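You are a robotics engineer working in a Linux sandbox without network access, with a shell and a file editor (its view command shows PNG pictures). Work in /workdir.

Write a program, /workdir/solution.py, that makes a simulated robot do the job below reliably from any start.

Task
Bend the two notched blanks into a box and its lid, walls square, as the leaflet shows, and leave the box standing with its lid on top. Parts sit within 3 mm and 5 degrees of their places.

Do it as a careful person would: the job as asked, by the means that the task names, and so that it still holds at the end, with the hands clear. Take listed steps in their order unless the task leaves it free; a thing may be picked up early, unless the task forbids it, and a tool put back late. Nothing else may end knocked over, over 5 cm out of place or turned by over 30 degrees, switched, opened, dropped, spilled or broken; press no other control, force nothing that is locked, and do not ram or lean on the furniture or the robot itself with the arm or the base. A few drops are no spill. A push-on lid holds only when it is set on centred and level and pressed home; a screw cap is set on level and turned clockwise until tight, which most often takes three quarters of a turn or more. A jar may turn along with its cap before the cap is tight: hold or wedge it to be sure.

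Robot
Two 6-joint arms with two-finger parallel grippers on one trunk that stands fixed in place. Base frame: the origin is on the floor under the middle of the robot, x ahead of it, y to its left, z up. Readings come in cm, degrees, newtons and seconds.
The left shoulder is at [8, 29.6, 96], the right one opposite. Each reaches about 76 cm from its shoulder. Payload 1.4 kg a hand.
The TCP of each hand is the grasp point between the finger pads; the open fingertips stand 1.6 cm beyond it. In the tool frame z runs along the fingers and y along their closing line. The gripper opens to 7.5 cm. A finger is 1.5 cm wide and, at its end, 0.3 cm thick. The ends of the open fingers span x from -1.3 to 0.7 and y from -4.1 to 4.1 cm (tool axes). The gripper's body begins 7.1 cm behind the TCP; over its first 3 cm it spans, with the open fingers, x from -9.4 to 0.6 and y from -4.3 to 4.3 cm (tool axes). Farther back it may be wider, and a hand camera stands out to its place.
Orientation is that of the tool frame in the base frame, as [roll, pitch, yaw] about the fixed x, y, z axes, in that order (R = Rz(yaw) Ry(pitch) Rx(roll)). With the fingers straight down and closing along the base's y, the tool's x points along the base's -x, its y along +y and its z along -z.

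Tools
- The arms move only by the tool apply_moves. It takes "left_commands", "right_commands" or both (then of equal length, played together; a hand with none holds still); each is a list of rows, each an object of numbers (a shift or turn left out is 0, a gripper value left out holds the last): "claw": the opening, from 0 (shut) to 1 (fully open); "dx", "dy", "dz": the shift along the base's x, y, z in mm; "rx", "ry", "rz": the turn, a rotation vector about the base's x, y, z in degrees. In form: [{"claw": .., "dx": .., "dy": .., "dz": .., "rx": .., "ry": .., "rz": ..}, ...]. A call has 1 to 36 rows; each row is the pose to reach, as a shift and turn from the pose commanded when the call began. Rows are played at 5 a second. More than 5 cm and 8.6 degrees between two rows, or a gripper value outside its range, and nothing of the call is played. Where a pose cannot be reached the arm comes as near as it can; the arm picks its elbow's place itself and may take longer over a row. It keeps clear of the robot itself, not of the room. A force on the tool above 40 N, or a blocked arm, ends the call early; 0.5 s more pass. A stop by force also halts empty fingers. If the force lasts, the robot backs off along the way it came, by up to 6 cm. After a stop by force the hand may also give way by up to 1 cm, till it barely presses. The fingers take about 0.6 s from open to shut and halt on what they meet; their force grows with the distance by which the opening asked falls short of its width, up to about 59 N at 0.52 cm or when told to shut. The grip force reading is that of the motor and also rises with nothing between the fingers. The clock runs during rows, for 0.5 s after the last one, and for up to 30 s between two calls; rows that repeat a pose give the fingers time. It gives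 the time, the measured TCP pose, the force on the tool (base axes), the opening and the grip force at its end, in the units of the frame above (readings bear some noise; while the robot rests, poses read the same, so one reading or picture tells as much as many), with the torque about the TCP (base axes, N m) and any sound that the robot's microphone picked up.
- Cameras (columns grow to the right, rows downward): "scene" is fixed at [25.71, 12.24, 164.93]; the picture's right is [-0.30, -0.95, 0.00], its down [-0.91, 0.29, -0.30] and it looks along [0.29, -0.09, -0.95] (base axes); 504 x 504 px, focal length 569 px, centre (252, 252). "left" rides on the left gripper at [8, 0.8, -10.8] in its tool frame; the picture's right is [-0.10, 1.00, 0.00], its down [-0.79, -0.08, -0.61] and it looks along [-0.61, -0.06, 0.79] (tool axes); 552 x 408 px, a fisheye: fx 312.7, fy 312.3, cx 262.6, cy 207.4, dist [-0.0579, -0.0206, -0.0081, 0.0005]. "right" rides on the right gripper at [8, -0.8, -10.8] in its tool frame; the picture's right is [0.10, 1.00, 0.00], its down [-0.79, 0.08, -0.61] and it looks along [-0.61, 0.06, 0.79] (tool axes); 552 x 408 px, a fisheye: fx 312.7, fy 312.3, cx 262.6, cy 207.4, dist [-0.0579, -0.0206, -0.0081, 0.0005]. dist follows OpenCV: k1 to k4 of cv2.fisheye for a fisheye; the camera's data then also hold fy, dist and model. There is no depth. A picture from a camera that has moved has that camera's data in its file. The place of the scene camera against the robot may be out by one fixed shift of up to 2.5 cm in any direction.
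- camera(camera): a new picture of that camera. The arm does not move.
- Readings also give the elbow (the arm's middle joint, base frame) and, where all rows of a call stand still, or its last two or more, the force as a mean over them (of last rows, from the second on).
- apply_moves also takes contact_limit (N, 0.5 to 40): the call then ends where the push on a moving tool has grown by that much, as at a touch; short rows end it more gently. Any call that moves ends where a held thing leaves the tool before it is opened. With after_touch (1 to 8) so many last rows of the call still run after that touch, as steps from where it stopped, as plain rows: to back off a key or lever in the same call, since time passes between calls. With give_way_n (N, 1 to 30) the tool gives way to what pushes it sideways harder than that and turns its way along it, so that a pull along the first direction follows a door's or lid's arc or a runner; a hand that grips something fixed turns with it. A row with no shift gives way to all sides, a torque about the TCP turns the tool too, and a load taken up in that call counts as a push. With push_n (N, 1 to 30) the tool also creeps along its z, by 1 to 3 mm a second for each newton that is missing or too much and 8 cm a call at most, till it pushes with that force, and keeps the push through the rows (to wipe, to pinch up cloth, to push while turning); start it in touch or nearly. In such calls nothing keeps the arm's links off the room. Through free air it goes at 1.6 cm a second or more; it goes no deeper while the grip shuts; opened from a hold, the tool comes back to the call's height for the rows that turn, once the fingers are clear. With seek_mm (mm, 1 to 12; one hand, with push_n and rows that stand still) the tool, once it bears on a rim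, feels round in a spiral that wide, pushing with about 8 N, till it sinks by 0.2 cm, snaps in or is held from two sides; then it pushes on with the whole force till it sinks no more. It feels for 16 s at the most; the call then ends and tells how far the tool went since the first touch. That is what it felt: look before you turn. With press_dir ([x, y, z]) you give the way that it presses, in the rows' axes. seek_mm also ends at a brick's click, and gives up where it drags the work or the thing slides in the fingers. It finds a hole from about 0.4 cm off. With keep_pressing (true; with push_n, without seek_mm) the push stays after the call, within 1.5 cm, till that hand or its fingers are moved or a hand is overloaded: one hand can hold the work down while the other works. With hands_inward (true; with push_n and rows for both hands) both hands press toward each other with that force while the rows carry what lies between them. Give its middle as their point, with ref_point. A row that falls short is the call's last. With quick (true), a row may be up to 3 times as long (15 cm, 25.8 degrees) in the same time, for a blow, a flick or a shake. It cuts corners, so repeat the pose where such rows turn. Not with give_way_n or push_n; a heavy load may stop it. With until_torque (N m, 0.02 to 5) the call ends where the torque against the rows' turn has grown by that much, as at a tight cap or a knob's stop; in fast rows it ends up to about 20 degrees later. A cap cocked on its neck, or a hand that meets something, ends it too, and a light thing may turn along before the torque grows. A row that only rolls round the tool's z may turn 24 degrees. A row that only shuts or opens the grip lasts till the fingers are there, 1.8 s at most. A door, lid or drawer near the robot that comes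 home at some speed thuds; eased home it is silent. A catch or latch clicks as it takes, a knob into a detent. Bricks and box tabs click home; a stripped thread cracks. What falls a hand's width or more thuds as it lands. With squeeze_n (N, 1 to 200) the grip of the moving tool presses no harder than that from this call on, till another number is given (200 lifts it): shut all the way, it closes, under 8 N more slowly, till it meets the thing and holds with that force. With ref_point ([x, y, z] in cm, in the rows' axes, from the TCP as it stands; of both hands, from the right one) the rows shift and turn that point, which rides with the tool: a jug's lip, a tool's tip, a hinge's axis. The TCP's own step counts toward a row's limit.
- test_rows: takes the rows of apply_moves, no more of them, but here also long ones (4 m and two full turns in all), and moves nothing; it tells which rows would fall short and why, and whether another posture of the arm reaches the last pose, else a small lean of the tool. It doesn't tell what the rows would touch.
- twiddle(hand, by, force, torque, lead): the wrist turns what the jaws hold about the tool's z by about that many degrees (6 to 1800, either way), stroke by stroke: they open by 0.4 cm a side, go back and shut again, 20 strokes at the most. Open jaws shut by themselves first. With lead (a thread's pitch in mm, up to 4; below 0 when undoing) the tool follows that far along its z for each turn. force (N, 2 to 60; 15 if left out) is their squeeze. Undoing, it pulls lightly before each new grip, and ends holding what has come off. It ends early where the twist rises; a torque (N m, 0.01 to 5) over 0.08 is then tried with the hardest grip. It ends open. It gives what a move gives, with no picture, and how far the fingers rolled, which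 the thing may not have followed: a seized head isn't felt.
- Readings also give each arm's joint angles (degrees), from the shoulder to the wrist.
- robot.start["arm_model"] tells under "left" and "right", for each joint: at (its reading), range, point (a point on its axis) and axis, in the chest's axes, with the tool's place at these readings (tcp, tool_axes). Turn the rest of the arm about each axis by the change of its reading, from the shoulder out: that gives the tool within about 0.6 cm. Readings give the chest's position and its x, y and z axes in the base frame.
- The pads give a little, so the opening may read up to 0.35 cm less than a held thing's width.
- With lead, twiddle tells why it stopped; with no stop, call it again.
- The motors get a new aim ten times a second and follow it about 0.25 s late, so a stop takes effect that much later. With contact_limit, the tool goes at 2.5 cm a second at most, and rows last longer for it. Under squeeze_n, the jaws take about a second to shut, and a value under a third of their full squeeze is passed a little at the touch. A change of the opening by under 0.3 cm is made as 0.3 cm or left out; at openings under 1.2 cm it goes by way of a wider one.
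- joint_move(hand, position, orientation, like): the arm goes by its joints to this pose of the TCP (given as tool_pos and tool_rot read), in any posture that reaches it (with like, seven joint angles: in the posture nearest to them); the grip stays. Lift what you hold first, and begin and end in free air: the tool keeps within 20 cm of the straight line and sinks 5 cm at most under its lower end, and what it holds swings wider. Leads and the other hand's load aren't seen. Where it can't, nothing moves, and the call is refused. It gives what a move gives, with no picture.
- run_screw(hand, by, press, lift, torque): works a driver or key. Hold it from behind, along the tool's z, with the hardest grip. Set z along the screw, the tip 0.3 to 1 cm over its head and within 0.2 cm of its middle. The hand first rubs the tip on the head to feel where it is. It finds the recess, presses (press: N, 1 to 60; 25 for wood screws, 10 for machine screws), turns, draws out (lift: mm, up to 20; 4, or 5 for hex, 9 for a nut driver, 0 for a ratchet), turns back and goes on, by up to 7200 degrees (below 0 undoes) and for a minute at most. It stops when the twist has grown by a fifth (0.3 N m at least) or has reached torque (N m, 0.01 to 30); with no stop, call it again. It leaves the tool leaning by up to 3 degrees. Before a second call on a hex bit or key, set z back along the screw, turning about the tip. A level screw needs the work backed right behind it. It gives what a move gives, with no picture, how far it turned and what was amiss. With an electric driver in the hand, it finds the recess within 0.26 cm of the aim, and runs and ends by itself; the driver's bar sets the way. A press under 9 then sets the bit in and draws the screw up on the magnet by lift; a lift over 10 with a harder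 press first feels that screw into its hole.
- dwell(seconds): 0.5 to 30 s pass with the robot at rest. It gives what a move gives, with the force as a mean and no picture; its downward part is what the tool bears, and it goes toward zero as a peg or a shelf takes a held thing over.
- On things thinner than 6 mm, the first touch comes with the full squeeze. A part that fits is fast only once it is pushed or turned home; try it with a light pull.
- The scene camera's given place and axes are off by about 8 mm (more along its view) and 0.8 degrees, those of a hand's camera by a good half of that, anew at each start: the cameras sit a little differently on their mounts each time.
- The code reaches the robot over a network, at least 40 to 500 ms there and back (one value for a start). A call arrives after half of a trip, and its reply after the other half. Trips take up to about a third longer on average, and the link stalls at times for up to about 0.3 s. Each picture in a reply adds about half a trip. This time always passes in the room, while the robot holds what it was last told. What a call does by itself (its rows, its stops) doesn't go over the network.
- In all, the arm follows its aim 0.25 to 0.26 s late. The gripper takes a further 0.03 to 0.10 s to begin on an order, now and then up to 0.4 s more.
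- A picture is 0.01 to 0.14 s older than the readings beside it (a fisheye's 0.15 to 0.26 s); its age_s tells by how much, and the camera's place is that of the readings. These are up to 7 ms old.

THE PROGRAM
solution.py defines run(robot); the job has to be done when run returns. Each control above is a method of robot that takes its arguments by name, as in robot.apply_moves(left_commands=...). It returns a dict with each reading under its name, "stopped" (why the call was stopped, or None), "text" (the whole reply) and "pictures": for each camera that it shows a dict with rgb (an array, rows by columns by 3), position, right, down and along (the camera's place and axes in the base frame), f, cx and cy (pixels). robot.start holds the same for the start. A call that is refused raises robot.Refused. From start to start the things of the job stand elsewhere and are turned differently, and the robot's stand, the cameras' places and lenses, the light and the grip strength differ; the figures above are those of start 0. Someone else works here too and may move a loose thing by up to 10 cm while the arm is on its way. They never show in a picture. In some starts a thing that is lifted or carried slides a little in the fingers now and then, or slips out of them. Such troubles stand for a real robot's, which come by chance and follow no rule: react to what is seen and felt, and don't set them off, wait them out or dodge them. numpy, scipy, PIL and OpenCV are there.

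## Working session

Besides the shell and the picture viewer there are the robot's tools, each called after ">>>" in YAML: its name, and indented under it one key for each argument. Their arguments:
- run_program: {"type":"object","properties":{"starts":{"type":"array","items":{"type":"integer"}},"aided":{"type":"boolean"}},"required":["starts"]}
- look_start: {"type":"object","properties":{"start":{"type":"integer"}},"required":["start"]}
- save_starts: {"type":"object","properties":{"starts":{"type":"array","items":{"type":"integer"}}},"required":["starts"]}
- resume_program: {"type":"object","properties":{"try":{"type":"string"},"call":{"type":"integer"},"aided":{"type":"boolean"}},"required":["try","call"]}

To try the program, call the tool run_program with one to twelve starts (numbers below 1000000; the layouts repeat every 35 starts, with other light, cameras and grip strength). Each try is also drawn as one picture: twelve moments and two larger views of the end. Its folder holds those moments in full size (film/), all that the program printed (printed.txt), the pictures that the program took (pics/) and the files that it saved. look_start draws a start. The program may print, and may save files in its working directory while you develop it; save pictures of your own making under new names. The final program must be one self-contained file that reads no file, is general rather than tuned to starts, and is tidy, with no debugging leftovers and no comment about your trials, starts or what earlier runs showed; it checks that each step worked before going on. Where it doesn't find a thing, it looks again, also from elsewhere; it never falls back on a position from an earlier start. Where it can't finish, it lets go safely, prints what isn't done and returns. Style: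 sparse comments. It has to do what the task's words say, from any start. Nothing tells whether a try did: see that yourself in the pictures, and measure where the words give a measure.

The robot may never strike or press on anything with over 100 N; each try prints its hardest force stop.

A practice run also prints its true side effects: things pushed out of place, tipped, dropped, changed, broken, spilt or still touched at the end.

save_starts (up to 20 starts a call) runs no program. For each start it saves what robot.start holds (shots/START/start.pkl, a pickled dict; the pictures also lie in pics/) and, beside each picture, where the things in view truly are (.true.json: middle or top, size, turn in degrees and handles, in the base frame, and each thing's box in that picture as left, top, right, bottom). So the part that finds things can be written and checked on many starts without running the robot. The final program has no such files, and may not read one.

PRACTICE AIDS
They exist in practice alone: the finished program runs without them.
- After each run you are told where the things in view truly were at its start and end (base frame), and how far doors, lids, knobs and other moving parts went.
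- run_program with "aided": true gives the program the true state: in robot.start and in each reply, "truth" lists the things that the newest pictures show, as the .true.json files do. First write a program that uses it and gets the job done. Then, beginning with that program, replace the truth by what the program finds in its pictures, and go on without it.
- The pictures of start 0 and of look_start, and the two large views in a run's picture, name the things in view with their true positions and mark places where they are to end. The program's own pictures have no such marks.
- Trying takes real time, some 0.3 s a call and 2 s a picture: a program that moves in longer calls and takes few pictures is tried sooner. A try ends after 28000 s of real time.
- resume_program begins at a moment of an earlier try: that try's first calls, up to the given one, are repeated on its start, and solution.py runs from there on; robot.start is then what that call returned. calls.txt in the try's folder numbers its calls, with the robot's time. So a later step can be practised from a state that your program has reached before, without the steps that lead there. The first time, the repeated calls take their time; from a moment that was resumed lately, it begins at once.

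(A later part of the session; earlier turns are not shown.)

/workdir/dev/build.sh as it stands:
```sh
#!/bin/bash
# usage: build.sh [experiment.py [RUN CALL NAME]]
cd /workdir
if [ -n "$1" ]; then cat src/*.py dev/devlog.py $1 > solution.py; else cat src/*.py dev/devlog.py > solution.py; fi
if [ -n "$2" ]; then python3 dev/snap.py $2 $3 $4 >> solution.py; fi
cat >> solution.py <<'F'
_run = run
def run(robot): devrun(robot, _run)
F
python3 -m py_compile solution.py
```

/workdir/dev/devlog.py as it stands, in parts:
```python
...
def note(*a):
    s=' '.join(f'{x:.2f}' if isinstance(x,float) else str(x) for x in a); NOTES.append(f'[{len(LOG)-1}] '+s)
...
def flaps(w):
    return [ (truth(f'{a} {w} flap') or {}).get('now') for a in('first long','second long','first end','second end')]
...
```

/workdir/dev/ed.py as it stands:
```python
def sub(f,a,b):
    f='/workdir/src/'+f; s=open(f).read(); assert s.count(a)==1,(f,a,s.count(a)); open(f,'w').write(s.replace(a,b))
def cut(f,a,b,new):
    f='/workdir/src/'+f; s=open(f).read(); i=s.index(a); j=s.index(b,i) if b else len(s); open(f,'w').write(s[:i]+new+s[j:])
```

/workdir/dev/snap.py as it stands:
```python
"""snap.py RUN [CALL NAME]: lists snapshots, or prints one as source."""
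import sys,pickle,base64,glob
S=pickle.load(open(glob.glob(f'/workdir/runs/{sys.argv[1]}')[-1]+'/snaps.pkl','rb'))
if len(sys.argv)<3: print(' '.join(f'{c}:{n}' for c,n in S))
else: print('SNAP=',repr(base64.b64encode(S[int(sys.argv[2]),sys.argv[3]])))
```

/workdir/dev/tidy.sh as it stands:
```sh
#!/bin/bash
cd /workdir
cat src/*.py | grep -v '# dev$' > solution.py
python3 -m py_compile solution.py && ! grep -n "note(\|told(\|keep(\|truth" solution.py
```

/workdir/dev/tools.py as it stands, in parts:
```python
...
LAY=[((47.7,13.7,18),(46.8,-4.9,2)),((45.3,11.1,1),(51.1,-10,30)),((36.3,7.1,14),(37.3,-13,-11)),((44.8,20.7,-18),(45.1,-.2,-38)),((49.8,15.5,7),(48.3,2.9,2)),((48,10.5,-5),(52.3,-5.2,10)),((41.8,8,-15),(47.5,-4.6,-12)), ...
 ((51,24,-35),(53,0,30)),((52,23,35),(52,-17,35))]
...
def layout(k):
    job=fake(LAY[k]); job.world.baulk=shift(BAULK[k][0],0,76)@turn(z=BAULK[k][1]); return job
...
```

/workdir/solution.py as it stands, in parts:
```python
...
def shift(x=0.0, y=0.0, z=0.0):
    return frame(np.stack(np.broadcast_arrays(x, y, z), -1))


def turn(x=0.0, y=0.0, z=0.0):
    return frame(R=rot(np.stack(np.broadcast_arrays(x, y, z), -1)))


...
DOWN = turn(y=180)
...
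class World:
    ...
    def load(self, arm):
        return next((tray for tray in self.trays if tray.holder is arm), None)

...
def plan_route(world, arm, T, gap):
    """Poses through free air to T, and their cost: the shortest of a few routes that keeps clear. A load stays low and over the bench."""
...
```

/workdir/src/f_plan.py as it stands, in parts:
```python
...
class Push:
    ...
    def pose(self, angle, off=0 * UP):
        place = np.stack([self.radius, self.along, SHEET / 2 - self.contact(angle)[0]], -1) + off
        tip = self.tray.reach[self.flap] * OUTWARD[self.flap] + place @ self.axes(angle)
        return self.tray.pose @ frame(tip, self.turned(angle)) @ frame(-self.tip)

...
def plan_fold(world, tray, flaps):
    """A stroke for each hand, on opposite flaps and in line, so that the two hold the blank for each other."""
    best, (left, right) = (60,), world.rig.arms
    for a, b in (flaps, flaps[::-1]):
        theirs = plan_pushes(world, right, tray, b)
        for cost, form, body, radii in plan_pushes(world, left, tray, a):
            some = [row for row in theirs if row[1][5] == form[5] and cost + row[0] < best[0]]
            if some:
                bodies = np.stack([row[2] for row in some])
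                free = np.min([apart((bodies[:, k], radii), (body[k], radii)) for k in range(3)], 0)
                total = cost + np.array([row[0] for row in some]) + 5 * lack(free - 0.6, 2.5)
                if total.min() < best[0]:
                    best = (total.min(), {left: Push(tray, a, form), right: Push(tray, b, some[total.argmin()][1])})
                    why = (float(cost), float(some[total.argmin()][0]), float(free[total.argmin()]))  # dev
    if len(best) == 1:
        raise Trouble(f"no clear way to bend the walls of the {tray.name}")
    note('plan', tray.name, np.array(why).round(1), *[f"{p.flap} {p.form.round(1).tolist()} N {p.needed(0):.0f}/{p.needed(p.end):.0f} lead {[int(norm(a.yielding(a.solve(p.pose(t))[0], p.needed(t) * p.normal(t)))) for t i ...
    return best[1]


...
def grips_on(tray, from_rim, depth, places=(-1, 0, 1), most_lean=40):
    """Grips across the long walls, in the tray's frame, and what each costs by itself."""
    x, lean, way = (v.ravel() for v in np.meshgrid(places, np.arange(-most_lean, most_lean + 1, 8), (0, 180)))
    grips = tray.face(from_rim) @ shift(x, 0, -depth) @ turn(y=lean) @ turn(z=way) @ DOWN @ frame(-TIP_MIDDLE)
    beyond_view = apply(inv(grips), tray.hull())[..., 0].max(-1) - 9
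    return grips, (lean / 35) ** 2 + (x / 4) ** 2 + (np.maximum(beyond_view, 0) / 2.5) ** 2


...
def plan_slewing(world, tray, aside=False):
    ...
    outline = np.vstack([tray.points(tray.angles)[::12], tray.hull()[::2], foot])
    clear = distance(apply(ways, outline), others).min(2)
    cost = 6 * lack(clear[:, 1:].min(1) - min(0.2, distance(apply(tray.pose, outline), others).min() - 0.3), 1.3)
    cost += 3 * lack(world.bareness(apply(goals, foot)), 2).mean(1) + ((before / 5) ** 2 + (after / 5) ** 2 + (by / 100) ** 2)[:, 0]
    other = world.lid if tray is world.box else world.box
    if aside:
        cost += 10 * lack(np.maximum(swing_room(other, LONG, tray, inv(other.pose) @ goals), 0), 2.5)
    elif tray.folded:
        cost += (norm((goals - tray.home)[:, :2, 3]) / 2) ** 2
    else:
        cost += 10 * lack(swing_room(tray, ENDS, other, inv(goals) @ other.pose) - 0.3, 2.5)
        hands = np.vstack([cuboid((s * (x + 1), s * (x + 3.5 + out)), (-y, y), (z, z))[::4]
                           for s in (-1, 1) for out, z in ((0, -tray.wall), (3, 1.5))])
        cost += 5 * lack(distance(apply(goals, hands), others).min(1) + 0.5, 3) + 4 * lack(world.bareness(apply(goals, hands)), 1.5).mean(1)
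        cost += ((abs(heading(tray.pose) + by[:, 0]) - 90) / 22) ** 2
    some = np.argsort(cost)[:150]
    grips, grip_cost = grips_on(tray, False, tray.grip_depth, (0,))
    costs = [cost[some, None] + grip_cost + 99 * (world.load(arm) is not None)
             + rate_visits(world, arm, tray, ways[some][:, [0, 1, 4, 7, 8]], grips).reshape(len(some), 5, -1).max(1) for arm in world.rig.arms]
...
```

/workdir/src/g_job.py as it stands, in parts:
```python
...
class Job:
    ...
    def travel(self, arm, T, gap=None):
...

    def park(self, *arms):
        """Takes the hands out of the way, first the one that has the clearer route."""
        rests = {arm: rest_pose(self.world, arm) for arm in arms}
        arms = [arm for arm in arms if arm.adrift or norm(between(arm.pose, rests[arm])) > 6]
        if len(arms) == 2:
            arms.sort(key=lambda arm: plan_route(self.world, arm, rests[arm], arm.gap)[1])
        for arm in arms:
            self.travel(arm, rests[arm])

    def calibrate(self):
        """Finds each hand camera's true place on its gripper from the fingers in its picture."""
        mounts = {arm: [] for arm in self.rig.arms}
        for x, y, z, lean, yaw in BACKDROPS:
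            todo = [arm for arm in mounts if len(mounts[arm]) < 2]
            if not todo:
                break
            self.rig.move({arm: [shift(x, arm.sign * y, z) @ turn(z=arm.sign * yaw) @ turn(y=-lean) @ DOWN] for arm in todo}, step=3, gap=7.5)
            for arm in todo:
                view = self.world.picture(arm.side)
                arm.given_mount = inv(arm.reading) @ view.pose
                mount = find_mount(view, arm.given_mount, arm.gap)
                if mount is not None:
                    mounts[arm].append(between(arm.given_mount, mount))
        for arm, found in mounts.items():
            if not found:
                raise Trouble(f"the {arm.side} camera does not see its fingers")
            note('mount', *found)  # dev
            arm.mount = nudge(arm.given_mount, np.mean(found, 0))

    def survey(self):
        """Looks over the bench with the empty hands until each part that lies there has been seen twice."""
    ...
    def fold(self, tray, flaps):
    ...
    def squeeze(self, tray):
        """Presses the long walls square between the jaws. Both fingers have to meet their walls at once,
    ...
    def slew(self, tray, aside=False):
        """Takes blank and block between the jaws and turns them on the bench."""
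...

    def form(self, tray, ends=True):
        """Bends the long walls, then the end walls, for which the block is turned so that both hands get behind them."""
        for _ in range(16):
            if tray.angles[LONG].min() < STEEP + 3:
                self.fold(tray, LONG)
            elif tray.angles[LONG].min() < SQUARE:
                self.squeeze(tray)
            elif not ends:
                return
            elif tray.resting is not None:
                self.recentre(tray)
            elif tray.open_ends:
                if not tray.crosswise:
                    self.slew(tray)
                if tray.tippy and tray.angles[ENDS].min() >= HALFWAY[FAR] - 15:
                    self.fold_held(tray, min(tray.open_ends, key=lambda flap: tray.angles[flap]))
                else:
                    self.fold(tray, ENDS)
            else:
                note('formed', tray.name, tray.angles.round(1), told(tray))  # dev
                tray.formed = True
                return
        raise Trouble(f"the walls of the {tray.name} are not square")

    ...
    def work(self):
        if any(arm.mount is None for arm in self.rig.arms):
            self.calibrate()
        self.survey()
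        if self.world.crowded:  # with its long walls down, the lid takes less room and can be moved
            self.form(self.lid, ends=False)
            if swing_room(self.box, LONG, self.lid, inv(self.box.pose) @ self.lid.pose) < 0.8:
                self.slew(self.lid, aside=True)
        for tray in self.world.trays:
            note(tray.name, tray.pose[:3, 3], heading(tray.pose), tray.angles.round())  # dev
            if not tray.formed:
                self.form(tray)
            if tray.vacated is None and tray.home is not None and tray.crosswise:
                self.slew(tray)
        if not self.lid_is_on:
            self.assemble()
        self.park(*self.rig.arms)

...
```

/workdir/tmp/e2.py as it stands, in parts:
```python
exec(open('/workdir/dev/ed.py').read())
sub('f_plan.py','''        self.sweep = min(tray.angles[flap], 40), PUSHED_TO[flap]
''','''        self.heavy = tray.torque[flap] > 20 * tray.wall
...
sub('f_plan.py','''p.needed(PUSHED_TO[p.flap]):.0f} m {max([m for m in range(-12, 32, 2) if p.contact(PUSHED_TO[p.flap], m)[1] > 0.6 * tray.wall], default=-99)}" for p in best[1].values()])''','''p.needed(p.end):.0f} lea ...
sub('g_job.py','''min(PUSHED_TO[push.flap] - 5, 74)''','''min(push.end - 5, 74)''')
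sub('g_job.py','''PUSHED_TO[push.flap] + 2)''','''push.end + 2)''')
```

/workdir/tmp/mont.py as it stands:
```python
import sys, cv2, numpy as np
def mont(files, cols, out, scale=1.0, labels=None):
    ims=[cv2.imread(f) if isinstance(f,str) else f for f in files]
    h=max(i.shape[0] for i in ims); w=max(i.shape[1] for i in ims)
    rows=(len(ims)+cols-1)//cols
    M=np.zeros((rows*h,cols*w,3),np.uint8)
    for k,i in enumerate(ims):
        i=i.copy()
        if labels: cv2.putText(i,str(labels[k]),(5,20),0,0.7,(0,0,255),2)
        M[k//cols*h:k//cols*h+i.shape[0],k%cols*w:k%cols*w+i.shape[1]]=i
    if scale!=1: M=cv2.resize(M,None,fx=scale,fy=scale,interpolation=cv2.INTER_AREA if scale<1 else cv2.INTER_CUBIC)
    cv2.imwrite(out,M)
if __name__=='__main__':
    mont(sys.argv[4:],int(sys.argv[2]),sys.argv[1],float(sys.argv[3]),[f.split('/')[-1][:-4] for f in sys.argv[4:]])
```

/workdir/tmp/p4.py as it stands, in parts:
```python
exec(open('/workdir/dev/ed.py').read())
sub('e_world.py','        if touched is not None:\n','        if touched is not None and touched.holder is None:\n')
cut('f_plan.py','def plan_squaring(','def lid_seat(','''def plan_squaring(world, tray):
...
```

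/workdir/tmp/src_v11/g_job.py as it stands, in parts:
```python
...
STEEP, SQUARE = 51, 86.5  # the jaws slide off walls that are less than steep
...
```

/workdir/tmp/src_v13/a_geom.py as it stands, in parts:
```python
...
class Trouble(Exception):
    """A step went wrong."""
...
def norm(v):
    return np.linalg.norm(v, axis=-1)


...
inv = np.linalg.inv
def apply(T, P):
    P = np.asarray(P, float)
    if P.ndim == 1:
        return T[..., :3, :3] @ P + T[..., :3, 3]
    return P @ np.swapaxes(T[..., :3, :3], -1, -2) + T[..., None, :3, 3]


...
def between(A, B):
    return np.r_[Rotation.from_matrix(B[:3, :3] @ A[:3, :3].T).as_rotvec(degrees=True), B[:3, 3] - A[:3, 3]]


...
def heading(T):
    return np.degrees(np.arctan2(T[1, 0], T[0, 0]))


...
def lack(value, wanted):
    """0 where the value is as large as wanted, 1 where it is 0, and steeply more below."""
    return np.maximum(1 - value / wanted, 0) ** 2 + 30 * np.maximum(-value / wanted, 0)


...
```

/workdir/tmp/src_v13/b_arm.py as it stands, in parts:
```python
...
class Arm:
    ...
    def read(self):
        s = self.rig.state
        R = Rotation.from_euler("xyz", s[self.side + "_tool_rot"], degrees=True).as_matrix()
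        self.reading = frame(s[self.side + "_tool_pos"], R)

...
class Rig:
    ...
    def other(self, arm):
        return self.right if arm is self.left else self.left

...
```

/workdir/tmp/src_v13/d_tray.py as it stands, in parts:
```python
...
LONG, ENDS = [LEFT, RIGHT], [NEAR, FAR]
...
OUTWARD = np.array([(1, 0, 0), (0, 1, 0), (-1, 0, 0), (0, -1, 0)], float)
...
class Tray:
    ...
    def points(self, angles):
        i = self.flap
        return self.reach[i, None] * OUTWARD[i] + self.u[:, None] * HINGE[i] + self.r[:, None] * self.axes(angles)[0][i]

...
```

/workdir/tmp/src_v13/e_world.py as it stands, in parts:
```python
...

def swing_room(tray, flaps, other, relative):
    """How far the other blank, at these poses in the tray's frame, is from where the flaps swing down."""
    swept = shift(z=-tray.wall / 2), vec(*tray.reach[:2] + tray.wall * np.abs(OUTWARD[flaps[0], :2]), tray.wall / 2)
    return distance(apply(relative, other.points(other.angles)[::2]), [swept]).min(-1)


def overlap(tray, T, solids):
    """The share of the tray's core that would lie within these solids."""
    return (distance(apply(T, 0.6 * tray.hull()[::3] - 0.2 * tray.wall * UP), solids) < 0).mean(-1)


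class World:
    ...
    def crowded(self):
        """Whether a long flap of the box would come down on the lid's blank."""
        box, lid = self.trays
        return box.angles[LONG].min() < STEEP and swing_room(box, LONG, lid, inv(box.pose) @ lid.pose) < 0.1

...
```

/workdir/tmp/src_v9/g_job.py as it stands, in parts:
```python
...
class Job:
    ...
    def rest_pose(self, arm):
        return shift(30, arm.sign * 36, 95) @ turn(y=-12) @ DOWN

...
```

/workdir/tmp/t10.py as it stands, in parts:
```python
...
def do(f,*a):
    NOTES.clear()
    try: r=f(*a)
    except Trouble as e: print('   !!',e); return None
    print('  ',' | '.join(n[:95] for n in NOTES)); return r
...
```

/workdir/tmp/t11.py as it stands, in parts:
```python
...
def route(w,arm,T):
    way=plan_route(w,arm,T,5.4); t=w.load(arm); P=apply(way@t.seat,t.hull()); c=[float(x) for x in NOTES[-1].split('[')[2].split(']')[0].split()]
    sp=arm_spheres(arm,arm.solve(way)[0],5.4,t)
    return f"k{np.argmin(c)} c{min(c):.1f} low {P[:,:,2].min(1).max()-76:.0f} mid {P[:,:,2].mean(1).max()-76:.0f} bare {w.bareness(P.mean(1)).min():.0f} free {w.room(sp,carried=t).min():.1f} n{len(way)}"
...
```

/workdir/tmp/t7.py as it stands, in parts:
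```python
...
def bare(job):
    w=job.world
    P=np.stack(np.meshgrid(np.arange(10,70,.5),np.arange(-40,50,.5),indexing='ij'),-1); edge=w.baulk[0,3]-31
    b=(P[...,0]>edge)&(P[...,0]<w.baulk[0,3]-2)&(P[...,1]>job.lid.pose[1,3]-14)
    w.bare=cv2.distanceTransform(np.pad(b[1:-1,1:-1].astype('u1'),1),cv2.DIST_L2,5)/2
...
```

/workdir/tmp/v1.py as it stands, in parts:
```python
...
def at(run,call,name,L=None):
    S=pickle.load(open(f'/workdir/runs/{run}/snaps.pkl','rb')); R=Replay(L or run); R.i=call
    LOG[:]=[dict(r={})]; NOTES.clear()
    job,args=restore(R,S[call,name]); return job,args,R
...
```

View /workdir/runs/088_start24/film.png

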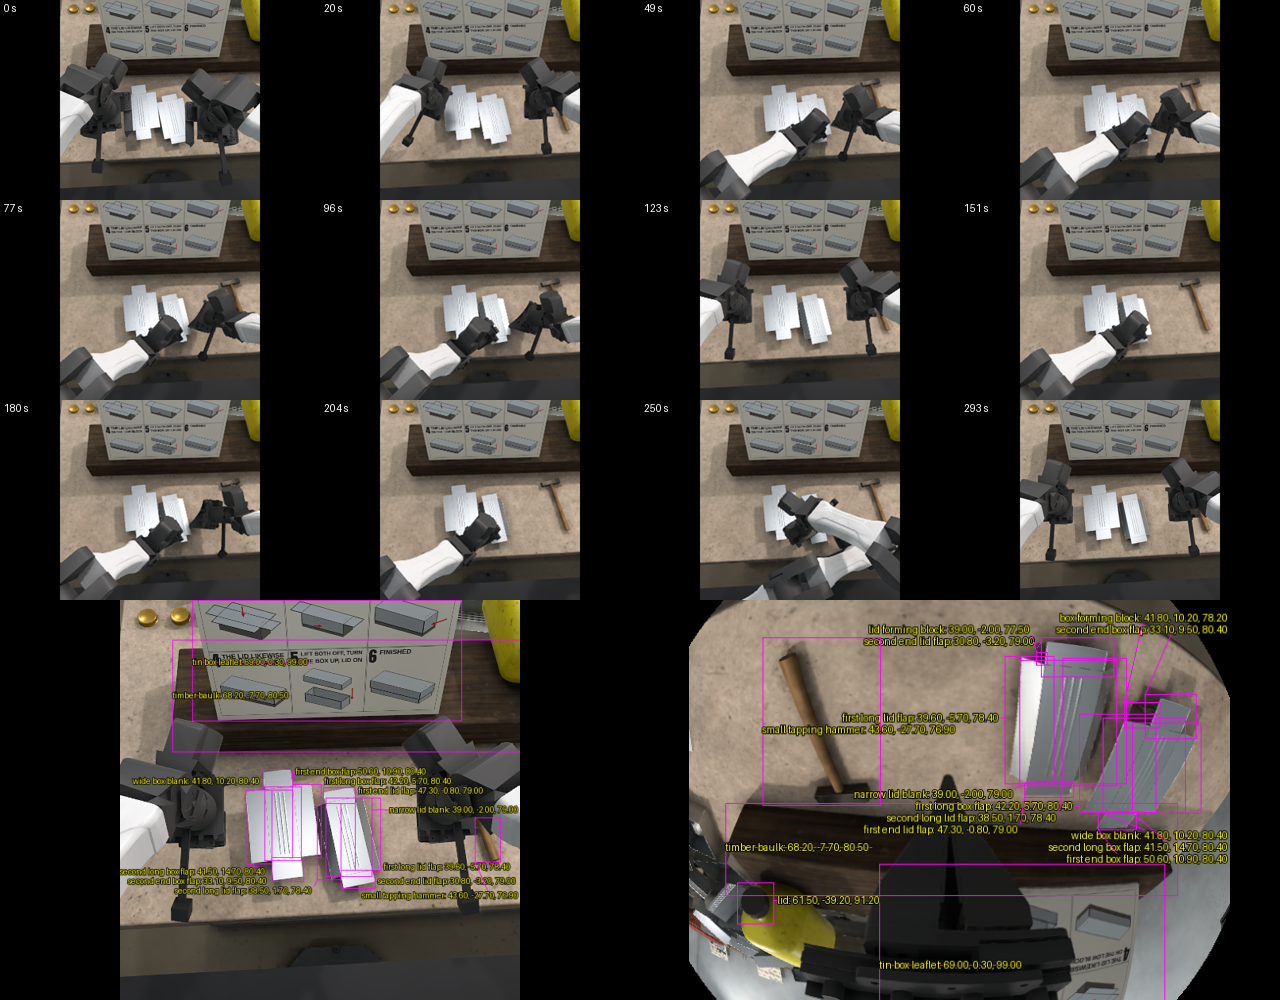

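```bash
cd /workdir; sed -n 20,34p dev/tools.py | cut -c1-200; cat > tmp/t13.py <<'F'
exec(open('/workdir/tmp/v1.py').read().split("if __name__")[0])
def arc(b,l):
    P=apply(inv(b.pose)@l.pose,l.points(l.angles))
    r=np.hypot(abs(P[:,1])-b.reach[1],P[:,2])-b.wall; e=abs(P[:,0])-b.reach[0]
    return np.where((r>0)&(e>0),np.hypot(r,e),np.maximum(r,e)).min()
def show(k,w):
    b,l=w.trays; out=[]
    for a in (0,20,35,55,90):
        l.angles[LONG]=a; out.append(round(float(arc(b,l)),2))
    l.angles[:]=0
    print(k,b.pose[:2,3].round(1),round(heading(b.pose)),l.pose[:2,3].round(1),round(heading(l.pose)),w.crowded,out)
for k in sorted(LAY): show(k,layout(k).world)
job,a,R=at('088_start24',14,'fold'); show(24,job.world)
F
python3 tmp/t13.py; python3 dev/snap.py 088_start24
```

```text
def toolpose(st,h): return frame(st[h+'_tool_pos'],Rotation.from_euler('xyz',st[h+'_tool_rot'],degrees=True).as_matrix())
def bgr(p,g=.75): return (255*(p['rgb'][...,::-1]/255.)**g).astype('u1').copy()
def draw(im,view,tray,T,angles,others=(),col=(0,0,255),k=1):
    for u in visible_edges(view,tray,T,angles,others)[2]: cv2.circle(im,tuple(np.round((u+.5)*k-.5).astype(int)),0 if k<2 else 1,col,-1)
BOX=lambda:Tray('box',14,5.4,3.6,4.4); LID=lambda:Tray('lid',14.4,5.8,2.2,3.0)
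LAY=[((47.7,13.7,18),(46.8,-4.9,2)),((45.3,11.1,1),(51.1,-10,30)),((36.3,7.1,14),(37.3,-13,-11)),((44.8,20.7,-18),(45.1,-.2,-38)),((49.8,15.5,7),(48.3,2.9,2)),((48,10.5,-5),(52.3,-5.2,10)),((41.8,8,-1
 ((51,24,-35),(53,0,30)),((52,23,35),(52,-17,35))]
def fake(lay,gap=2.5):
    class R: Refused=KeyError; start=pickle.load(open('/workdir/shots/14/start.pkl','rb'))
    job=Job(R); w=job.world
    for t,p in zip(w.trays,lay): t.pose=shift(p[0],p[1],76+t.block_height)@turn(z=p[2]); pass
    w.baulk=shift(max(t.pose[0,3]+11 for t in w.trays)+gap,0,76)
    for a in job.rig.arms: a.mount=a.given_mount=inv(a.reading)@View(R.start['pictures'][a.side]).pose
    return job
BAULK=[(63.0,2.5),(62.2,2.0),(51.5,1.5),(62.0,0.0),(66.4,-0.5),(69.4,0.0),(57.9,2.5),(68.4,-2.0),(65.8,-1.5),(62.2,0.0),(69.2,-1.0),(59.6,-0.5),(57.0,3.5),(62.5,0.5),(64,2.0),(58.2,-2.0),(63.2,3.0),(5
0:work 6:survey 14:form 14:fold 24:stroke 68:survey 76:fold 86:stroke 116:survey 124:fold 134:stroke 148:surveyTraceback (most recent call last):
  File "/workdir/tmp/t13.py", line 12, in <module>
    for k in sorted(LAY): show(k,layout(k).world)
                                 ~~~~~~^^^
  File "<string>", line 36, in layout
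TypeError: list indices must be integers or slices, not tuple
```

```bash
cd /workdir; sed -i 's/for k in sorted(LAY)/for k in range(20)/' tmp/t13.py; python3 tmp/t13.py; cat tmp/t7.py | head -12
```

```text
0 [47.7 13.7] 18 [46.8 -4.9] 2 False [5.57, 5.84, 6.23, 6.9, 7.75]
1 [45.3 11.1] 1 [ 51.1 -10. ] 30 False [7.44, 7.68, 8.04, 8.69, 9.43]
2 [36.3  7.1] 14 [ 37.3 -13. ] -11 False [6.11, 6.37, 6.74, 7.39, 8.05]
3 [44.8 20.7] -18 [45.1 -0.2] -38 False [6.46, 6.71, 7.07, 7.66, 7.73]
4 [49.8 15.5] 7 [48.3  2.9] 2 False [0.78, 1.19, 1.67, 2.41, 2.9]
5 [48.  10.5] -5 [52.3 -5.2] 10 False [3.35, 3.66, 4.07, 4.77, 5.51]
6 [41.8  8. ] -15 [47.5 -4.6] -12 True [-0.3, 0.18, 0.7, 1.46, 1.76]
7 [51.9  5.7] -17 [ 47.5 -13.7] 2 False [6.55, 6.8, 7.16, 7.8, 8.19]
8 [47.1 12. ] -14 [47.8 -7.7] -14 False [7.63, 7.88, 8.24, 8.9, 9.81]
9 [48. 22.] 26 [51.9 -1.2] 12 False [10.66, 10.88, 11.23, 11.86, 12.85]
10 [53.5  1.7] 23 [ 45.7 -14.2] 0 False [2.42, 2.75, 3.18, 3.89, 4.58]
11 [41.5 -0.4] -16 [ 42.9 -14.8] 26 True [-0.45, -0.11, 0.28, 1.04, 1.44]
12 [43.8 10.4] 11 [45. -3.] -10 True [0.15, 0.6, 1.06, 1.68, 1.87]
13 [43.6 16.8] 3 [44.7  3.5] -37 True [-0.88, -0.68, -0.68, -0.68, -0.68]
14 [47.8 14.6] -32 [45.9 -8.8] 33 False [6.55, 6.77, 7.03, 7.2, 7.2]
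15 [41.4 18.3] -36 [40.8  2.2] -3 False [2.06, 2.4, 2.82, 3.54, 4.22]
16 [44.5  0.6] 18 [ 44.5 -16. ] 24 False [3.82, 4.12, 4.53, 5.22, 5.75]
17 [36.4  9.2] -21 [ 32.1 -11.8] -38 False [8.06, 8.3, 8.65, 9.27, 9.48]
18 [41.4 14.6] -21 [47.5 -0.8] -19 False [1.14, 1.54, 2.0, 2.74, 3.27]
19 [43.5 17. ] -20 [42.6 -4.5] 26 False [5.81, 6.05, 6.38, 6.86, 6.86]
24 [42.6 10.5] 6 [40.  -1.6] 10 True [0.17, 0.62, 1.11, 1.85, 2.13]
exec(open('/workdir/tmp/v1.py').read().split("if __name__")[0])
import time
def bare(job):
    w=job.world
    P=np.stack(np.meshgrid(np.arange(10,70,.5),np.arange(-40,50,.5),indexing='ij'),-1); edge=w.baulk[0,3]-31
    b=(P[...,0]>edge)&(P[...,0]<w.baulk[0,3]-2)&(P[...,1]>job.lid.pose[1,3]-14)
    w.bare=cv2.distanceTransform(np.pad(b[1:-1,1:-1].astype('u1'),1),cv2.DIST_L2,5)/2
for lay in range(int(sys.argv[1]),22,2):
    job=layout(lay); w=job.world; b=job.box; bare(job); NOTES.clear(); t0=time.time()
    for t in w.trays: t.angles[:]=90
    try:
        giver,give,meet,take,spot=plan_turn(w,b); t1=time.time()-t0
```

```bash
cd /workdir; python3 - <<'F'
exec(open('/workdir/dev/ed.py').read())
cut('e_world.py',"def swing_room(","def overlap(",'''def swing_room(tray, flaps, other, relative):
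    """How far the other blank, at these poses in the tray's frame, is from the arcs in which the flaps swing down."""
    P, k = apply(relative, other.points(other.angles)[::2]), flaps[0] % 2
    aside = np.abs(P[..., :2]) - tray.reach[:2]
    beyond = np.stack([np.hypot(aside[..., k], np.minimum(P[..., 2], 0)) - tray.wall, aside[..., 1 - k]], -1)
    return (norm(np.maximum(beyond, 0)) + np.minimum(beyond.max(-1), 0)).min(-1)


''')
sub('e_world.py',"inv(box.pose) @ lid.pose) < 0.1","inv(box.pose) @ lid.pose) < 0.05")
cut('g_job.py',"    def form(self, tray, ends=True):","            elif tray.resting is not None:",'''    def bend_long_walls(self, tray):
        """Takes the long walls one stage further."""
        if tray.angles[LONG].min() < STEEP + 3:
            self.fold(tray, LONG)
        else:
            self.squeeze(tray)

    def make_room(self):
        """Gets the lid's blank from under the box's flap: by bending its long walls, and if need be by moving it then."""
        for _ in range(10):
            if not self.world.crowded:
                return
            if self.lid.angles[LONG].min() < SQUARE:
                self.bend_long_walls(self.lid)
            else:
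                self.slew(self.lid, aside=True)
        raise Trouble("the lid is in the way of the box's wall")

    def form(self, tray):
        """Bends the long walls, then the end walls, for which the block is turned so that both hands get behind them."""
        for _ in range(16):
            if tray.angles[LONG].min() < SQUARE:
                self.bend_long_walls(tray)
''')
cut('g_job.py',"        if self.world.crowded:  # with its","        for tray in self.world.trays:\n            note(tray.name","        self.make_room()\n")
sub('f_plan.py','''    for a, b in (flaps, flaps[::-1]):
        theirs''','''    for a, b in (flaps, flaps[::-1]):
        if tray.pose[1, :3] @ OUTWARD[a] < -0.5:  # the arms would cross
            continue
        theirs''')
F
dev/build.sh; cat > tmp/t14.py <<'F'
exec(open('/workdir/tmp/t10.py').read().split("for lay in map")[0])
for lay in map(int,sys.argv[1:]):
    if lay==24: job,a,R=at('088_start24',14,'fold')
    else: job=layout(lay); bare(job)
    w=job.world; b,l=w.trays; print(lay,w.crowded)
    if w.crowded:
        do(plan_fold,w,l,LONG); l.angles[LONG]=35; print('   then',w.crowded)
    do(plan_fold,w,b,LONG); b.angles[LONG]=62; do(plan_visit,w,b,*grips_on(b,False,2.7,np.arange(-5,5.1),24))
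    b.angles[LONG]=90; slew(w,b); print('   end room',swing_room(b,ENDS,l,inv(b.pose)@l.pose)); do(plan_fold,w,b,ENDS); b.angles[:]=90; slew(w,b)
    print('   off',between(b.home,b.pose)[3:5].round(1),swing_room(l,LONG,b,inv(l.pose)@b.pose))
    l.angles[LONG]=35; do(plan_fold,w,l,LONG)
F
(python3 tmp/t14.py 24 12 > tmp/o1 2>&1 &) ; python3 tmp/t14.py 6 11 > tmp/o2 2>&1; sleep 5; cat tmp/o1 tmp/o2 | cut -c1-170
```

```text
24 False
   [0] plan box [3.7 5.2 2.9] 1 [-10.7, -12.4, 16.2, 0.4, 2.8, 2.2] N 16/18 lead [4, 6] 3 [1.3, -2
   [0]   cheapest reach the box 0.08
   [0]   cheapest turn the block of the box 2.74 | [0] slew left box 6.00 74.34 3.00 2.70
   end room 2.617614681201694
   [0] plan box [2.7 2.9 9.2] 0 [-14.9, 8.6, -85.6, 0.5, 2.8, 0.7] N 6/7 lead [1, 3] 2 [-12.7, 2.3
   [0]   cheapest turn the block of the box 2.29 | [0] slew left box -3.00 -74.34 -4.50 2.29
   off [-0.1  1.5] 5.003288133324044
   [0] plan lid [6.6 5.8 3.6] 1 [-20.9, -36.5, 23.1, 0.1, 1.8, 0.0] N 26/30 lead [12, 17] 3 [-22.3
12 False
   [0] plan box [3.2 3.6 2.9] 1 [1.1, -6.5, -10.7, 0.8, 2.8, 0.0] N 17/17 lead [2, 3] 3 [15.5, -10
   [0]   cheapest reach the box 0.00
   [0]   cheapest turn the block of the box 2.12 | [0] slew left box 6.00 69.00 0.00 2.12
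   end room 3.014388141593303
   [0] plan box [ 2.8  3.  13.6] 0 [-20.5, 16.3, -90.0, 0.4, 2.8, 0.7] N 6/7 lead [1, 3] 2 [-13.9,
   [0]   cheapest turn the block of the box 1.85 | [0] slew left box 0.00 -69.00 -4.50 1.85
   off [-0.3  1.5] 4.843677372915479
   [0] plan lid [6.  6.  2.7] 1 [14.7, -10.2, 65.5, 0.4, 1.8, 0.0] N 26/28 lead [10, 15] 3 [34.7, 
6 True
   [-1] plan lid [7.  5.9 2.9] 1 [-9.1, -29.0, 13.0, 0.1, 1.7, -2.2] N 26/30 lead [13, 12] 3 [8.9,
   then False
   [-1] plan box [3.6 3.8 3.4] 1 [-10.8, -10.4, -0.9, 0.7, 2.8, 2.2] N 16/18 lead [3, 2] 3 [10.9, 
   [-1]   cheapest reach the box 0.00
   [-1]   cheapest turn the block of the box 2.18 | [-1] slew left box 6.00 -65.00 1.50 2.18
   end room 2.703655025272693
   [-1] plan box [ 2.7  2.7 11.3] 2 [7.8, -6.2, 89.8, 0.5, 2.8, 0.0] N 6/7 lead [0, 3] 0 [13.7, 3.
   [-1]   cheapest turn the block of the box 1.89 | [-1] slew left box -1.50 65.00 -4.50 1.89
   off [0.4 1.4] 4.469828586878213
   [-1] plan lid [6.5 6.5 3.1] 1 [4.2, -20.2, 55.6, 0.2, 1.9, -2.2] N 25/27 lead [10, 16] 3 [26.8,
11 True
   [-1] plan lid [5.9 5.4 3.9] 1 [-3.1, -39.8, 19.6, 0.7, 1.7, 2.2] N 27/27 lead [12, 10] 3 [17.9,
   then False
   [-1] plan box [3.4 3.6 4.4] 1 [-22.4, -7.2, -3.1, 0.5, 2.8, 0.0] N 17/18 lead [5, 3] 3 [6.0, -8
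   [-1]   cheapest reach the box 0.05
   [-1]   cheapest turn the block of the box 1.53 | [-1] slew left box 4.50 -74.00 -1.50 1.47
   end room 2.685450509112115
   [-1] plan box [2.7 2.7 6.7] 2 [6.4, 2.1, 111.2, 0.5, 2.8, 0.0] N 7/7 lead [0, 3] 0 [7.2, -6.7, 
   [-1]   cheapest turn the block of the box 1.50 | [-1] slew left box 1.50 74.00 -4.50 1.45
   off [-0.  0.] 2.162864745032942
   [-1] plan lid [6.4 6.  2.9] 1 [-36.9, -42.5, 23.5, -0.1, 1.8, 0.0] N 27/31 lead [11, 18] 3 [-15
```

```bash
cd /workdir; python3 - <<'F'
exec(open('/workdir/dev/ed.py').read())
sub('f_plan.py','''        cost += (norm((goals - tray.home)[:, :2, 3]) / 2) ** 2
''','''        cost += (norm((goals - tray.home)[:, :2, 3]) / 2) ** 2
        cost += 4 * lack(np.maximum(swing_room(other, LONG, tray, inv(other.pose) @ goals), 0), 5) * (not other.formed)
''')
F
dev/build.sh; python3 tmp/t14.py 11 | tail -3 | cut -c1-150
```

```text
   [-1]   cheapest turn the block of the box 1.90 | [-1] slew left box 1.50 74.00 -3.00 1.85
   off [0.4 1.4] 3.6575592252695235
   [-1] plan lid [6.3 6.  3.5] 1 [-41.0, -33.6, 1.1, 0.0, 1.7, 0.0] N 27/31 lead [9, 13] 3 [-15.7,
```

>>> run_program:
  starts: [24,11]
  aided: true

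```text
start 24: the program ran to its end; ended at 1490 s after 759 calls; force stops 0; side effects: none; picture: runs/089_start24/film.png
truly, at the start (base frame, cm): 
truly, at the end (base frame, cm): narrow lid blank middle [41.9, -13.7, 79.7], turned 15.0 degrees; square steel offcut middle [36.6, -54.7, 76.2], turned 174.0 degrees; second end lid flap middle [34.9, -15.5, 78.6], turned to 90.4 degrees (shut 0.0, open 90.0); first end box flap middle [35.1, -15.6, 77.8], turned to 89.9 degrees (shut 0.0, open 90.0); square steel offcut middle [36.3, -57.2, 76.1], turned 104.0 degrees; square steel offcut middle [39.7, -56.1, 76.2], turned 148.0 degrees; square steel offcut middle [42.9, -54.0, 76.3], turned 160.0 degrees; first long lid flap middle [42.6, -16.5, 78.6], turned to 90.8 degrees (shut 0.0, open 90.0); first long box flap middle [42.6, -16.3, 77.8], turned to 91.0 degrees (shut 0.0, open 90.0); small tapping hammer middle [43.6, -27.7, 76.9], turned -170.0 degrees; square steel offcut middle [44.7, -55.8, 76.2], turned 137.0 degrees; square steel offcut middle [36.5, -60.4, 76.3], turned 118.0 degrees; square steel offcut middle [41.5, -58.5, 76.0], turned 111.0 degrees; box forming block middle [42.7, 11.5, 78.2], turned 10.0 degrees; lid middle [61.5, -39.2, 91.2], turned 93.0 degrees; second long lid flap middle [41.1, -10.8, 78.6], turned to 90.6 degrees (shut 0.0, open 90.0)
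truly, parts that move: second long lid flap turns from 0 (shut) to 90 (open) degrees: 0 at the start, 0 to 90.6 on the way, 90.6 at the end; first long lid flap turns from 0 (shut) to 90 (open) degrees: 0 at the start, 0 to 90.8 on the way, 90.8 at the end; first long box flap turns from 0 (shut) to 90 (open) degrees: 90.9 at the start, 90.7 to 91.1 on the way, 91 at the end; first end lid flap turns from 0 (shut) to 90 (open) degrees: 0 at the start, 0 to 90.4 on the way, 90.2 at the end; second end box flap turns from 0 (shut) to 90 (open) degrees: 91.3 at the start, 91.2 to 91.3 on the way, 91.2 at the end; second long box flap turns from 0 (shut) to 90 (open) degrees: 90.9 at the start, 90.6 to 91.1 on the way, 91 at the end; second end lid flap turns from 0 (shut) to 90 (open) degrees: 0 at the start, 0 to 90.4 on the way, 90.4 at the end; first end box flap turns from 0 (shut) to 90 (open) degrees: 89.9 at the start, 89.9 to 89.9 on the way, 89.9 at the end
Done: the box stands with its lid on.

start 11: the program ran to its end; ended at 1292 s after 723 calls; force stops 0; side effects: none; picture: runs/089_start11/film.png
truly, at the start (base frame, cm): 
truly, at the end (base frame, cm): narrow lid blank middle [38.2, 20.0, 79.7], turned 32.0 degrees; second long lid flap middle [36.7, 22.5, 78.6], turned to 91.1 degrees (shut 0.0, open 90.0); second end lid flap middle [32.1, 16.2, 78.6], turned to 90.4 degrees (shut 0.0, open 90.0); second end box flap middle [32.3, 16.1, 77.8], turned to 90.2 degrees (shut 0.0, open 90.0); first long lid flap middle [39.7, 17.5, 78.6], turned to 91.0 degrees (shut 0.0, open 90.0); second long box flap middle [39.6, 17.6, 77.8], turned to 92.4 degrees (shut 0.0, open 90.0); small tapping hammer middle [43.6,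 -37.6, 76.9], turned -170.0 degrees; lid forming block middle [42.3, -16.2, 77.5], turned 31.0 degrees; square steel offcut middle [36.6, -64.7, 76.2], turned 174.0 degrees; square steel offcut middle [42.9, -64.0, 76.3], turned 160.0 degrees; lid middle [63.2, -53.5, 91.2], turned 94.0 degrees; square steel offcut middle [39.8, -66.1, 76.2], turned 148.0 degrees; square steel offcut middle [36.3, -67.2, 76.1], turned 104.0 degrees; square steel offcut middle [44.7, -65.8, 76.2], turned 137.0 degrees; square steel offcut middle [41.5, -68.5, 76.0], turned 111.0 degrees; square steel offcut middle [36.5, -70.4, 76.3], turned 118.0 degrees
truly, parts that move: first long lid flap turns from 0 (shut) to 90 (open) degrees: 0 at the start, 0 to 91 on the way, 91 at the end; second long lid flap turns from 0 (shut) to 90 (open) degrees: 0 at the start, 0 to 91.4 on the way, 91.1 at the end; first long box flap turns from 0 (shut) to 90 (open) degrees: 0 at the start, 0 to 92 on the way, 92 at the end; second end lid flap turns from 0 (shut) to 90 (open) degrees: 0 at the start, 0 to 90.5 on the way, 90.4 at the end; first end lid flap turns from 0 (shut) to 90 (open) degrees: 0 at the start, 0 to 89.8 on the way, 89.5 at the end; second end box flap turns from 0 (shut) to 90 (open) degrees: 0 at the start, 0 to 90.4 on the way, 90.2 at the end; first end box flap turns from 0 (shut) to 90 (open) degrees: 0 at the start, 0 to 91.4 on the way, 90.9 at the end; second long box flap turns from 0 (shut) to 90 (open) degrees: 0 at the start, 0 to 92.4 on the way, 92.4 at the end
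Looking again: the left arm was stopped on its way.
Done: the box stands with its lid on.
```

```bash
cd /workdir; grep -n "TROUBLE\|STOPPED\|!!" runs/089_start11/notes.txt runs/089_start24/notes.txt | cut -c1-260; n=$(grep -n "TROUBLE" runs/089_start11/notes.txt | head -1 | cut -d: -f1); sed -n "$((n-8)),$((n+2))p" runs/089_start11/notes.txt | cut -c1-220; grep -h " bent \|squeezed\|slewn" runs/089_start11/notes.txt | cut -c1-150
```

```text
runs/089_start11/notes.txt:487:[709] !! left hand out of reach, approached as far as the arm can row 7 (row 7: the arm would meet the other arm; short by 1.5 cm and 0.0 degrees)
runs/089_start11/notes.txt:488:[709] TROUBLE the left arm was stopped on its way [90.9 92.4 90.2 92.0] [38.2 19.8 76.0] 32.0 0 [41.1 1.0 78.2] | [89.5 91.1 90.4 91.0] [38.2 20.0 79.7] 32.0 180 -
[685]   over [True, True, True] 0.10 ] [37.9 16.9 83.9] 30. ] [37.8 18.3 76.0] 31.
[688]   entry [ 0.11  0.05 -0.09 -0.02 -0.09 -0.22] [ 2.  2. -0.] ] [37.9 16.9 82.1] 29. ] [37.8 18.3 76.0] 31.
[691]   entry [-0.19  0.06 -0.04 -0.03 -0.01  0.1 ] [-0.  1.  1.] ] [38.6 17.8 82.4] 30. ] [38.2 18.6 76.0] 31.
[693]   entry [ 0.19  0.05 -0.1  -0.03 -0.01  0.09] [-3. -3. -0.] ] [38.9 18.3 81.7] 31. ] [38.4 18.8 76.0] 31.
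[695]   entry [-0.04 -0.1   0.06 -0.06  0.04  0.07] [-1. -2. -0.] ] [38.6 19.1 81.7] 32. ] [38.4 19.3 76.0] 32.
[698]   entry [-0.49  0.14  0.48 -0.05  0.04 -0.08] [-1. -2. -0.] ] [38.1 19.9 80.7] 32. ] [38.1 19.7 76.0] 32.
[706]   home 0.19 [89.5 91.1 90.4 91.0] [38.2 20.0 79.7] 32.0 179 - [90.9 92.4 90.2 92.0] [38.2 19.8 76.0] 32.0 0 [41.1 1.0 78.2]
[709] !! left hand out of reach, approached as far as the arm can row 7 (row 7: the arm would meet the other arm; short by 1.5 cm and 0.0 degrees)
[709] TROUBLE the left arm was stopped on its way [90.9 92.4 90.2 92.0] [38.2 19.8 76.0] 32.0 0 [41.1 1.0 78.2] | [89.5 91.1 90.4 91.0] [38.2 20.0 79.7] 32.0 180 -
[717]   see r lid 94 215 chi 1 [-0.4, 0.6, 0.5, -0.4, -0.6, 0.2] [90, 90, 90, 90]
[717]   see l lid 82 216 chi 5 [1.2, -0.4, -0.1, 0.3, 0.5, -0.4] [90, 90, 90, 89]
[58]   bent True [0.0 37.9 0.0 36.4] [42.4 -14.5 79.0] 26.0 180 [42.4 -14.6 77.5] [-0. 38. -0. 37.] [ 0.   -0.01] [-0.24  0.36]
[100]   bent True [0.0 57.6 0.0 55.3] [41.1 0.0 80.4] -16.0 180 [41.2 0.1 78.2] [-0. 59. -0. 58.] [0.02 0.07] [-0.06  0.  ]
[118]   squeezed 543 55.20 [-2.19  1.81 15.48] [0.0 89.0 0.0 89.6] [41.1 0.1 80.4] -16.0 180 [41.2 0.1 78.2]
[140]   slewn [40.41  3.3  80.41] -84.52 [0.0 89.7 0.0 90.5] [41.1 4.0 80.4] -83.0 180 [41.1 4.0 78.2]
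[187]   bent True [91.2 89.7 90.3 90.5] [41.1 3.9 80.4] -83.0 180 [41.1 4.0 78.2] [88. 89. 88. 90.] [0.21 0.01] [0. 0.]
[224]   slewn [40.65  0.22 80.48] -24.39 [90.9 90.5 90.1 91.1] [41.1 1.0 80.5] -23.0 180 [41.1 1.0 78.2]
[255]   bent False [0.0 39.0 0.0 61.8] [42.4 -14.6 79.0] 26.0 180 [42.4 -14.6 77.5] [-0. 43. -0. 61.] [0.05 0.01] [-0.36 -0.18]
[322]   bent True [0.0 66.1 0.0 68.9] [42.4 -14.7 79.0] 26.0 180 [42.4 -14.6 77.5] [-0. 64. -0. 68.] [1. 1.] [-0.1  -0.61]
[358]   squeezed 582 55.20 [0.67 0.4  1.47] [0.0 91.3 0.0 90.8] [42.3 -14.6 79.1] 26.0 180 [42.4 -14.6 77.5]
[385]   slewn [ 39.34 -18.38  79.21] 94.21 [0.0 91.4 0.0 90.9] [40.1 -17.9 79.1] 95.0 179 [40.1 -17.9 77.5]
[416]   bent True [46.8 91.4 52.6 90.9] [40.1 -18.0 79.1] 95.0 180 [40.1 -17.9 77.5] [46. 91. 51. 90.] [0.16 0.  ] [0.43 0.05]
[470]   bent held True [89.8 91.3 52.6 90.7] [40.1 -18.6 79.0] 95.0 180 [40.1 -18.5 77.5] [88. 91. 51. 90.]
[522]   bent held False  [90. 91. 70. 90.]
[569]   bent held True [89.5 91.1 90.5 90.7] [40.1 -18.6 79.0] 95.0 180 [40.1 -18.6 77.5] [90. 91. 88. 90.]
[602]   slewn [ 41.51 -17.01  79.26] 29.74 [89.5 91.2 90.5 91.0] [42.3 -16.2 79.0] 31.0 180 [42.3 -16.2 77.5]
```

View /workdir/runs/089_start11/film.png

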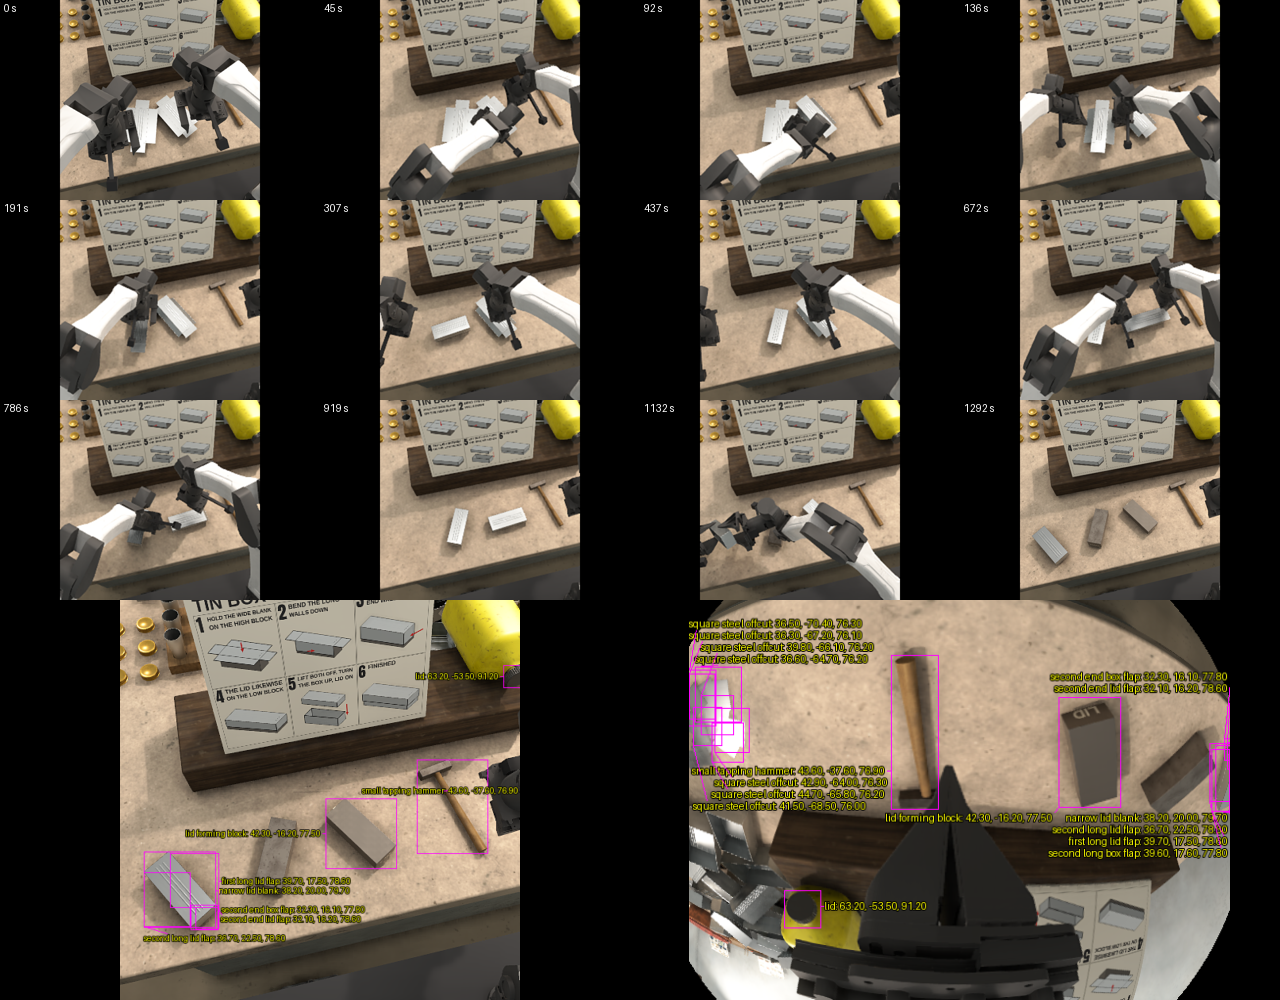

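```bash
cd /workdir; python3 - <<'F'
exec(open('/workdir/dev/ed.py').read())
cut('g_job.py',"    def park(self, *arms):","    def calibrate(self):",'''    def travel_in_turn(self, goals, gap=None):
        """Brings the hands to their goals, first the one that has the clearer route."""
        for arm in sorted(goals, key=lambda arm: len(goals) > 1 and plan_route(self.world, arm, goals[arm], arm.gap)[1]):
            self.travel(arm, goals[arm], gap)

    def park(self, *arms):
        rests = {arm: rest_pose(self.world, arm) for arm in arms}
        self.travel_in_turn({arm: T for arm, T in rests.items() if arm.adrift or norm(between(arm.pose, T)) > 6})

''')
sub('g_job.py','''            for arm in arms:
                inward = 0 if len(arms) == 2 else 12
                self.travel(arm, shift(x, 4 + arm.sign * (y - inward), z) @ turn(z=-arm.sign * yaw) @ turn(y=-12) @ DOWN, 0)
''','''            y -= 12 * (len(arms) < 2)
            self.travel_in_turn({arm: shift(x, 4 + arm.sign * y, z) @ turn(z=-arm.sign * yaw) @ turn(y=-12) @ DOWN for arm in arms}, 0)
''')
F
dev/build.sh; cat > tmp/t15.py <<'F'
exec(open('/workdir/tmp/v1.py').read().split("if __name__")[0])
S=[k for k in pickle.load(open('/workdir/runs/089_start11/snaps.pkl','rb')) if k[1]=='survey' and k[0]>700]
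job,a,R=at('089_start11',*S[0]); calls=[]
job.travel=lambda arm,T,gap=None: (calls.append(arm.side),print(arm.side,T[:3,3],gap))
def stop(arm): raise Done
job.world.view=stop
try: job.survey()
except Done: print(NOTES)
job.park(*job.rig.arms); job.park()
F
python3 tmp/t15.py | cut -c1-200; cp -r src tmp/src_v14; dev/tidy.sh; cp solution.py tmp/tidy_v3.py; wc -l solution.py
```

```text
right [ 35. -13.  93.] 0
left [35. 21. 93.] 0
["[0] nosnap survey Can't pickle <function <lambda> at 0x7f62ce8272e0>: attribute lookup <lambda> on __main__ failed"]
right [ 30. -36.  95.] None
2257 solution.py
```

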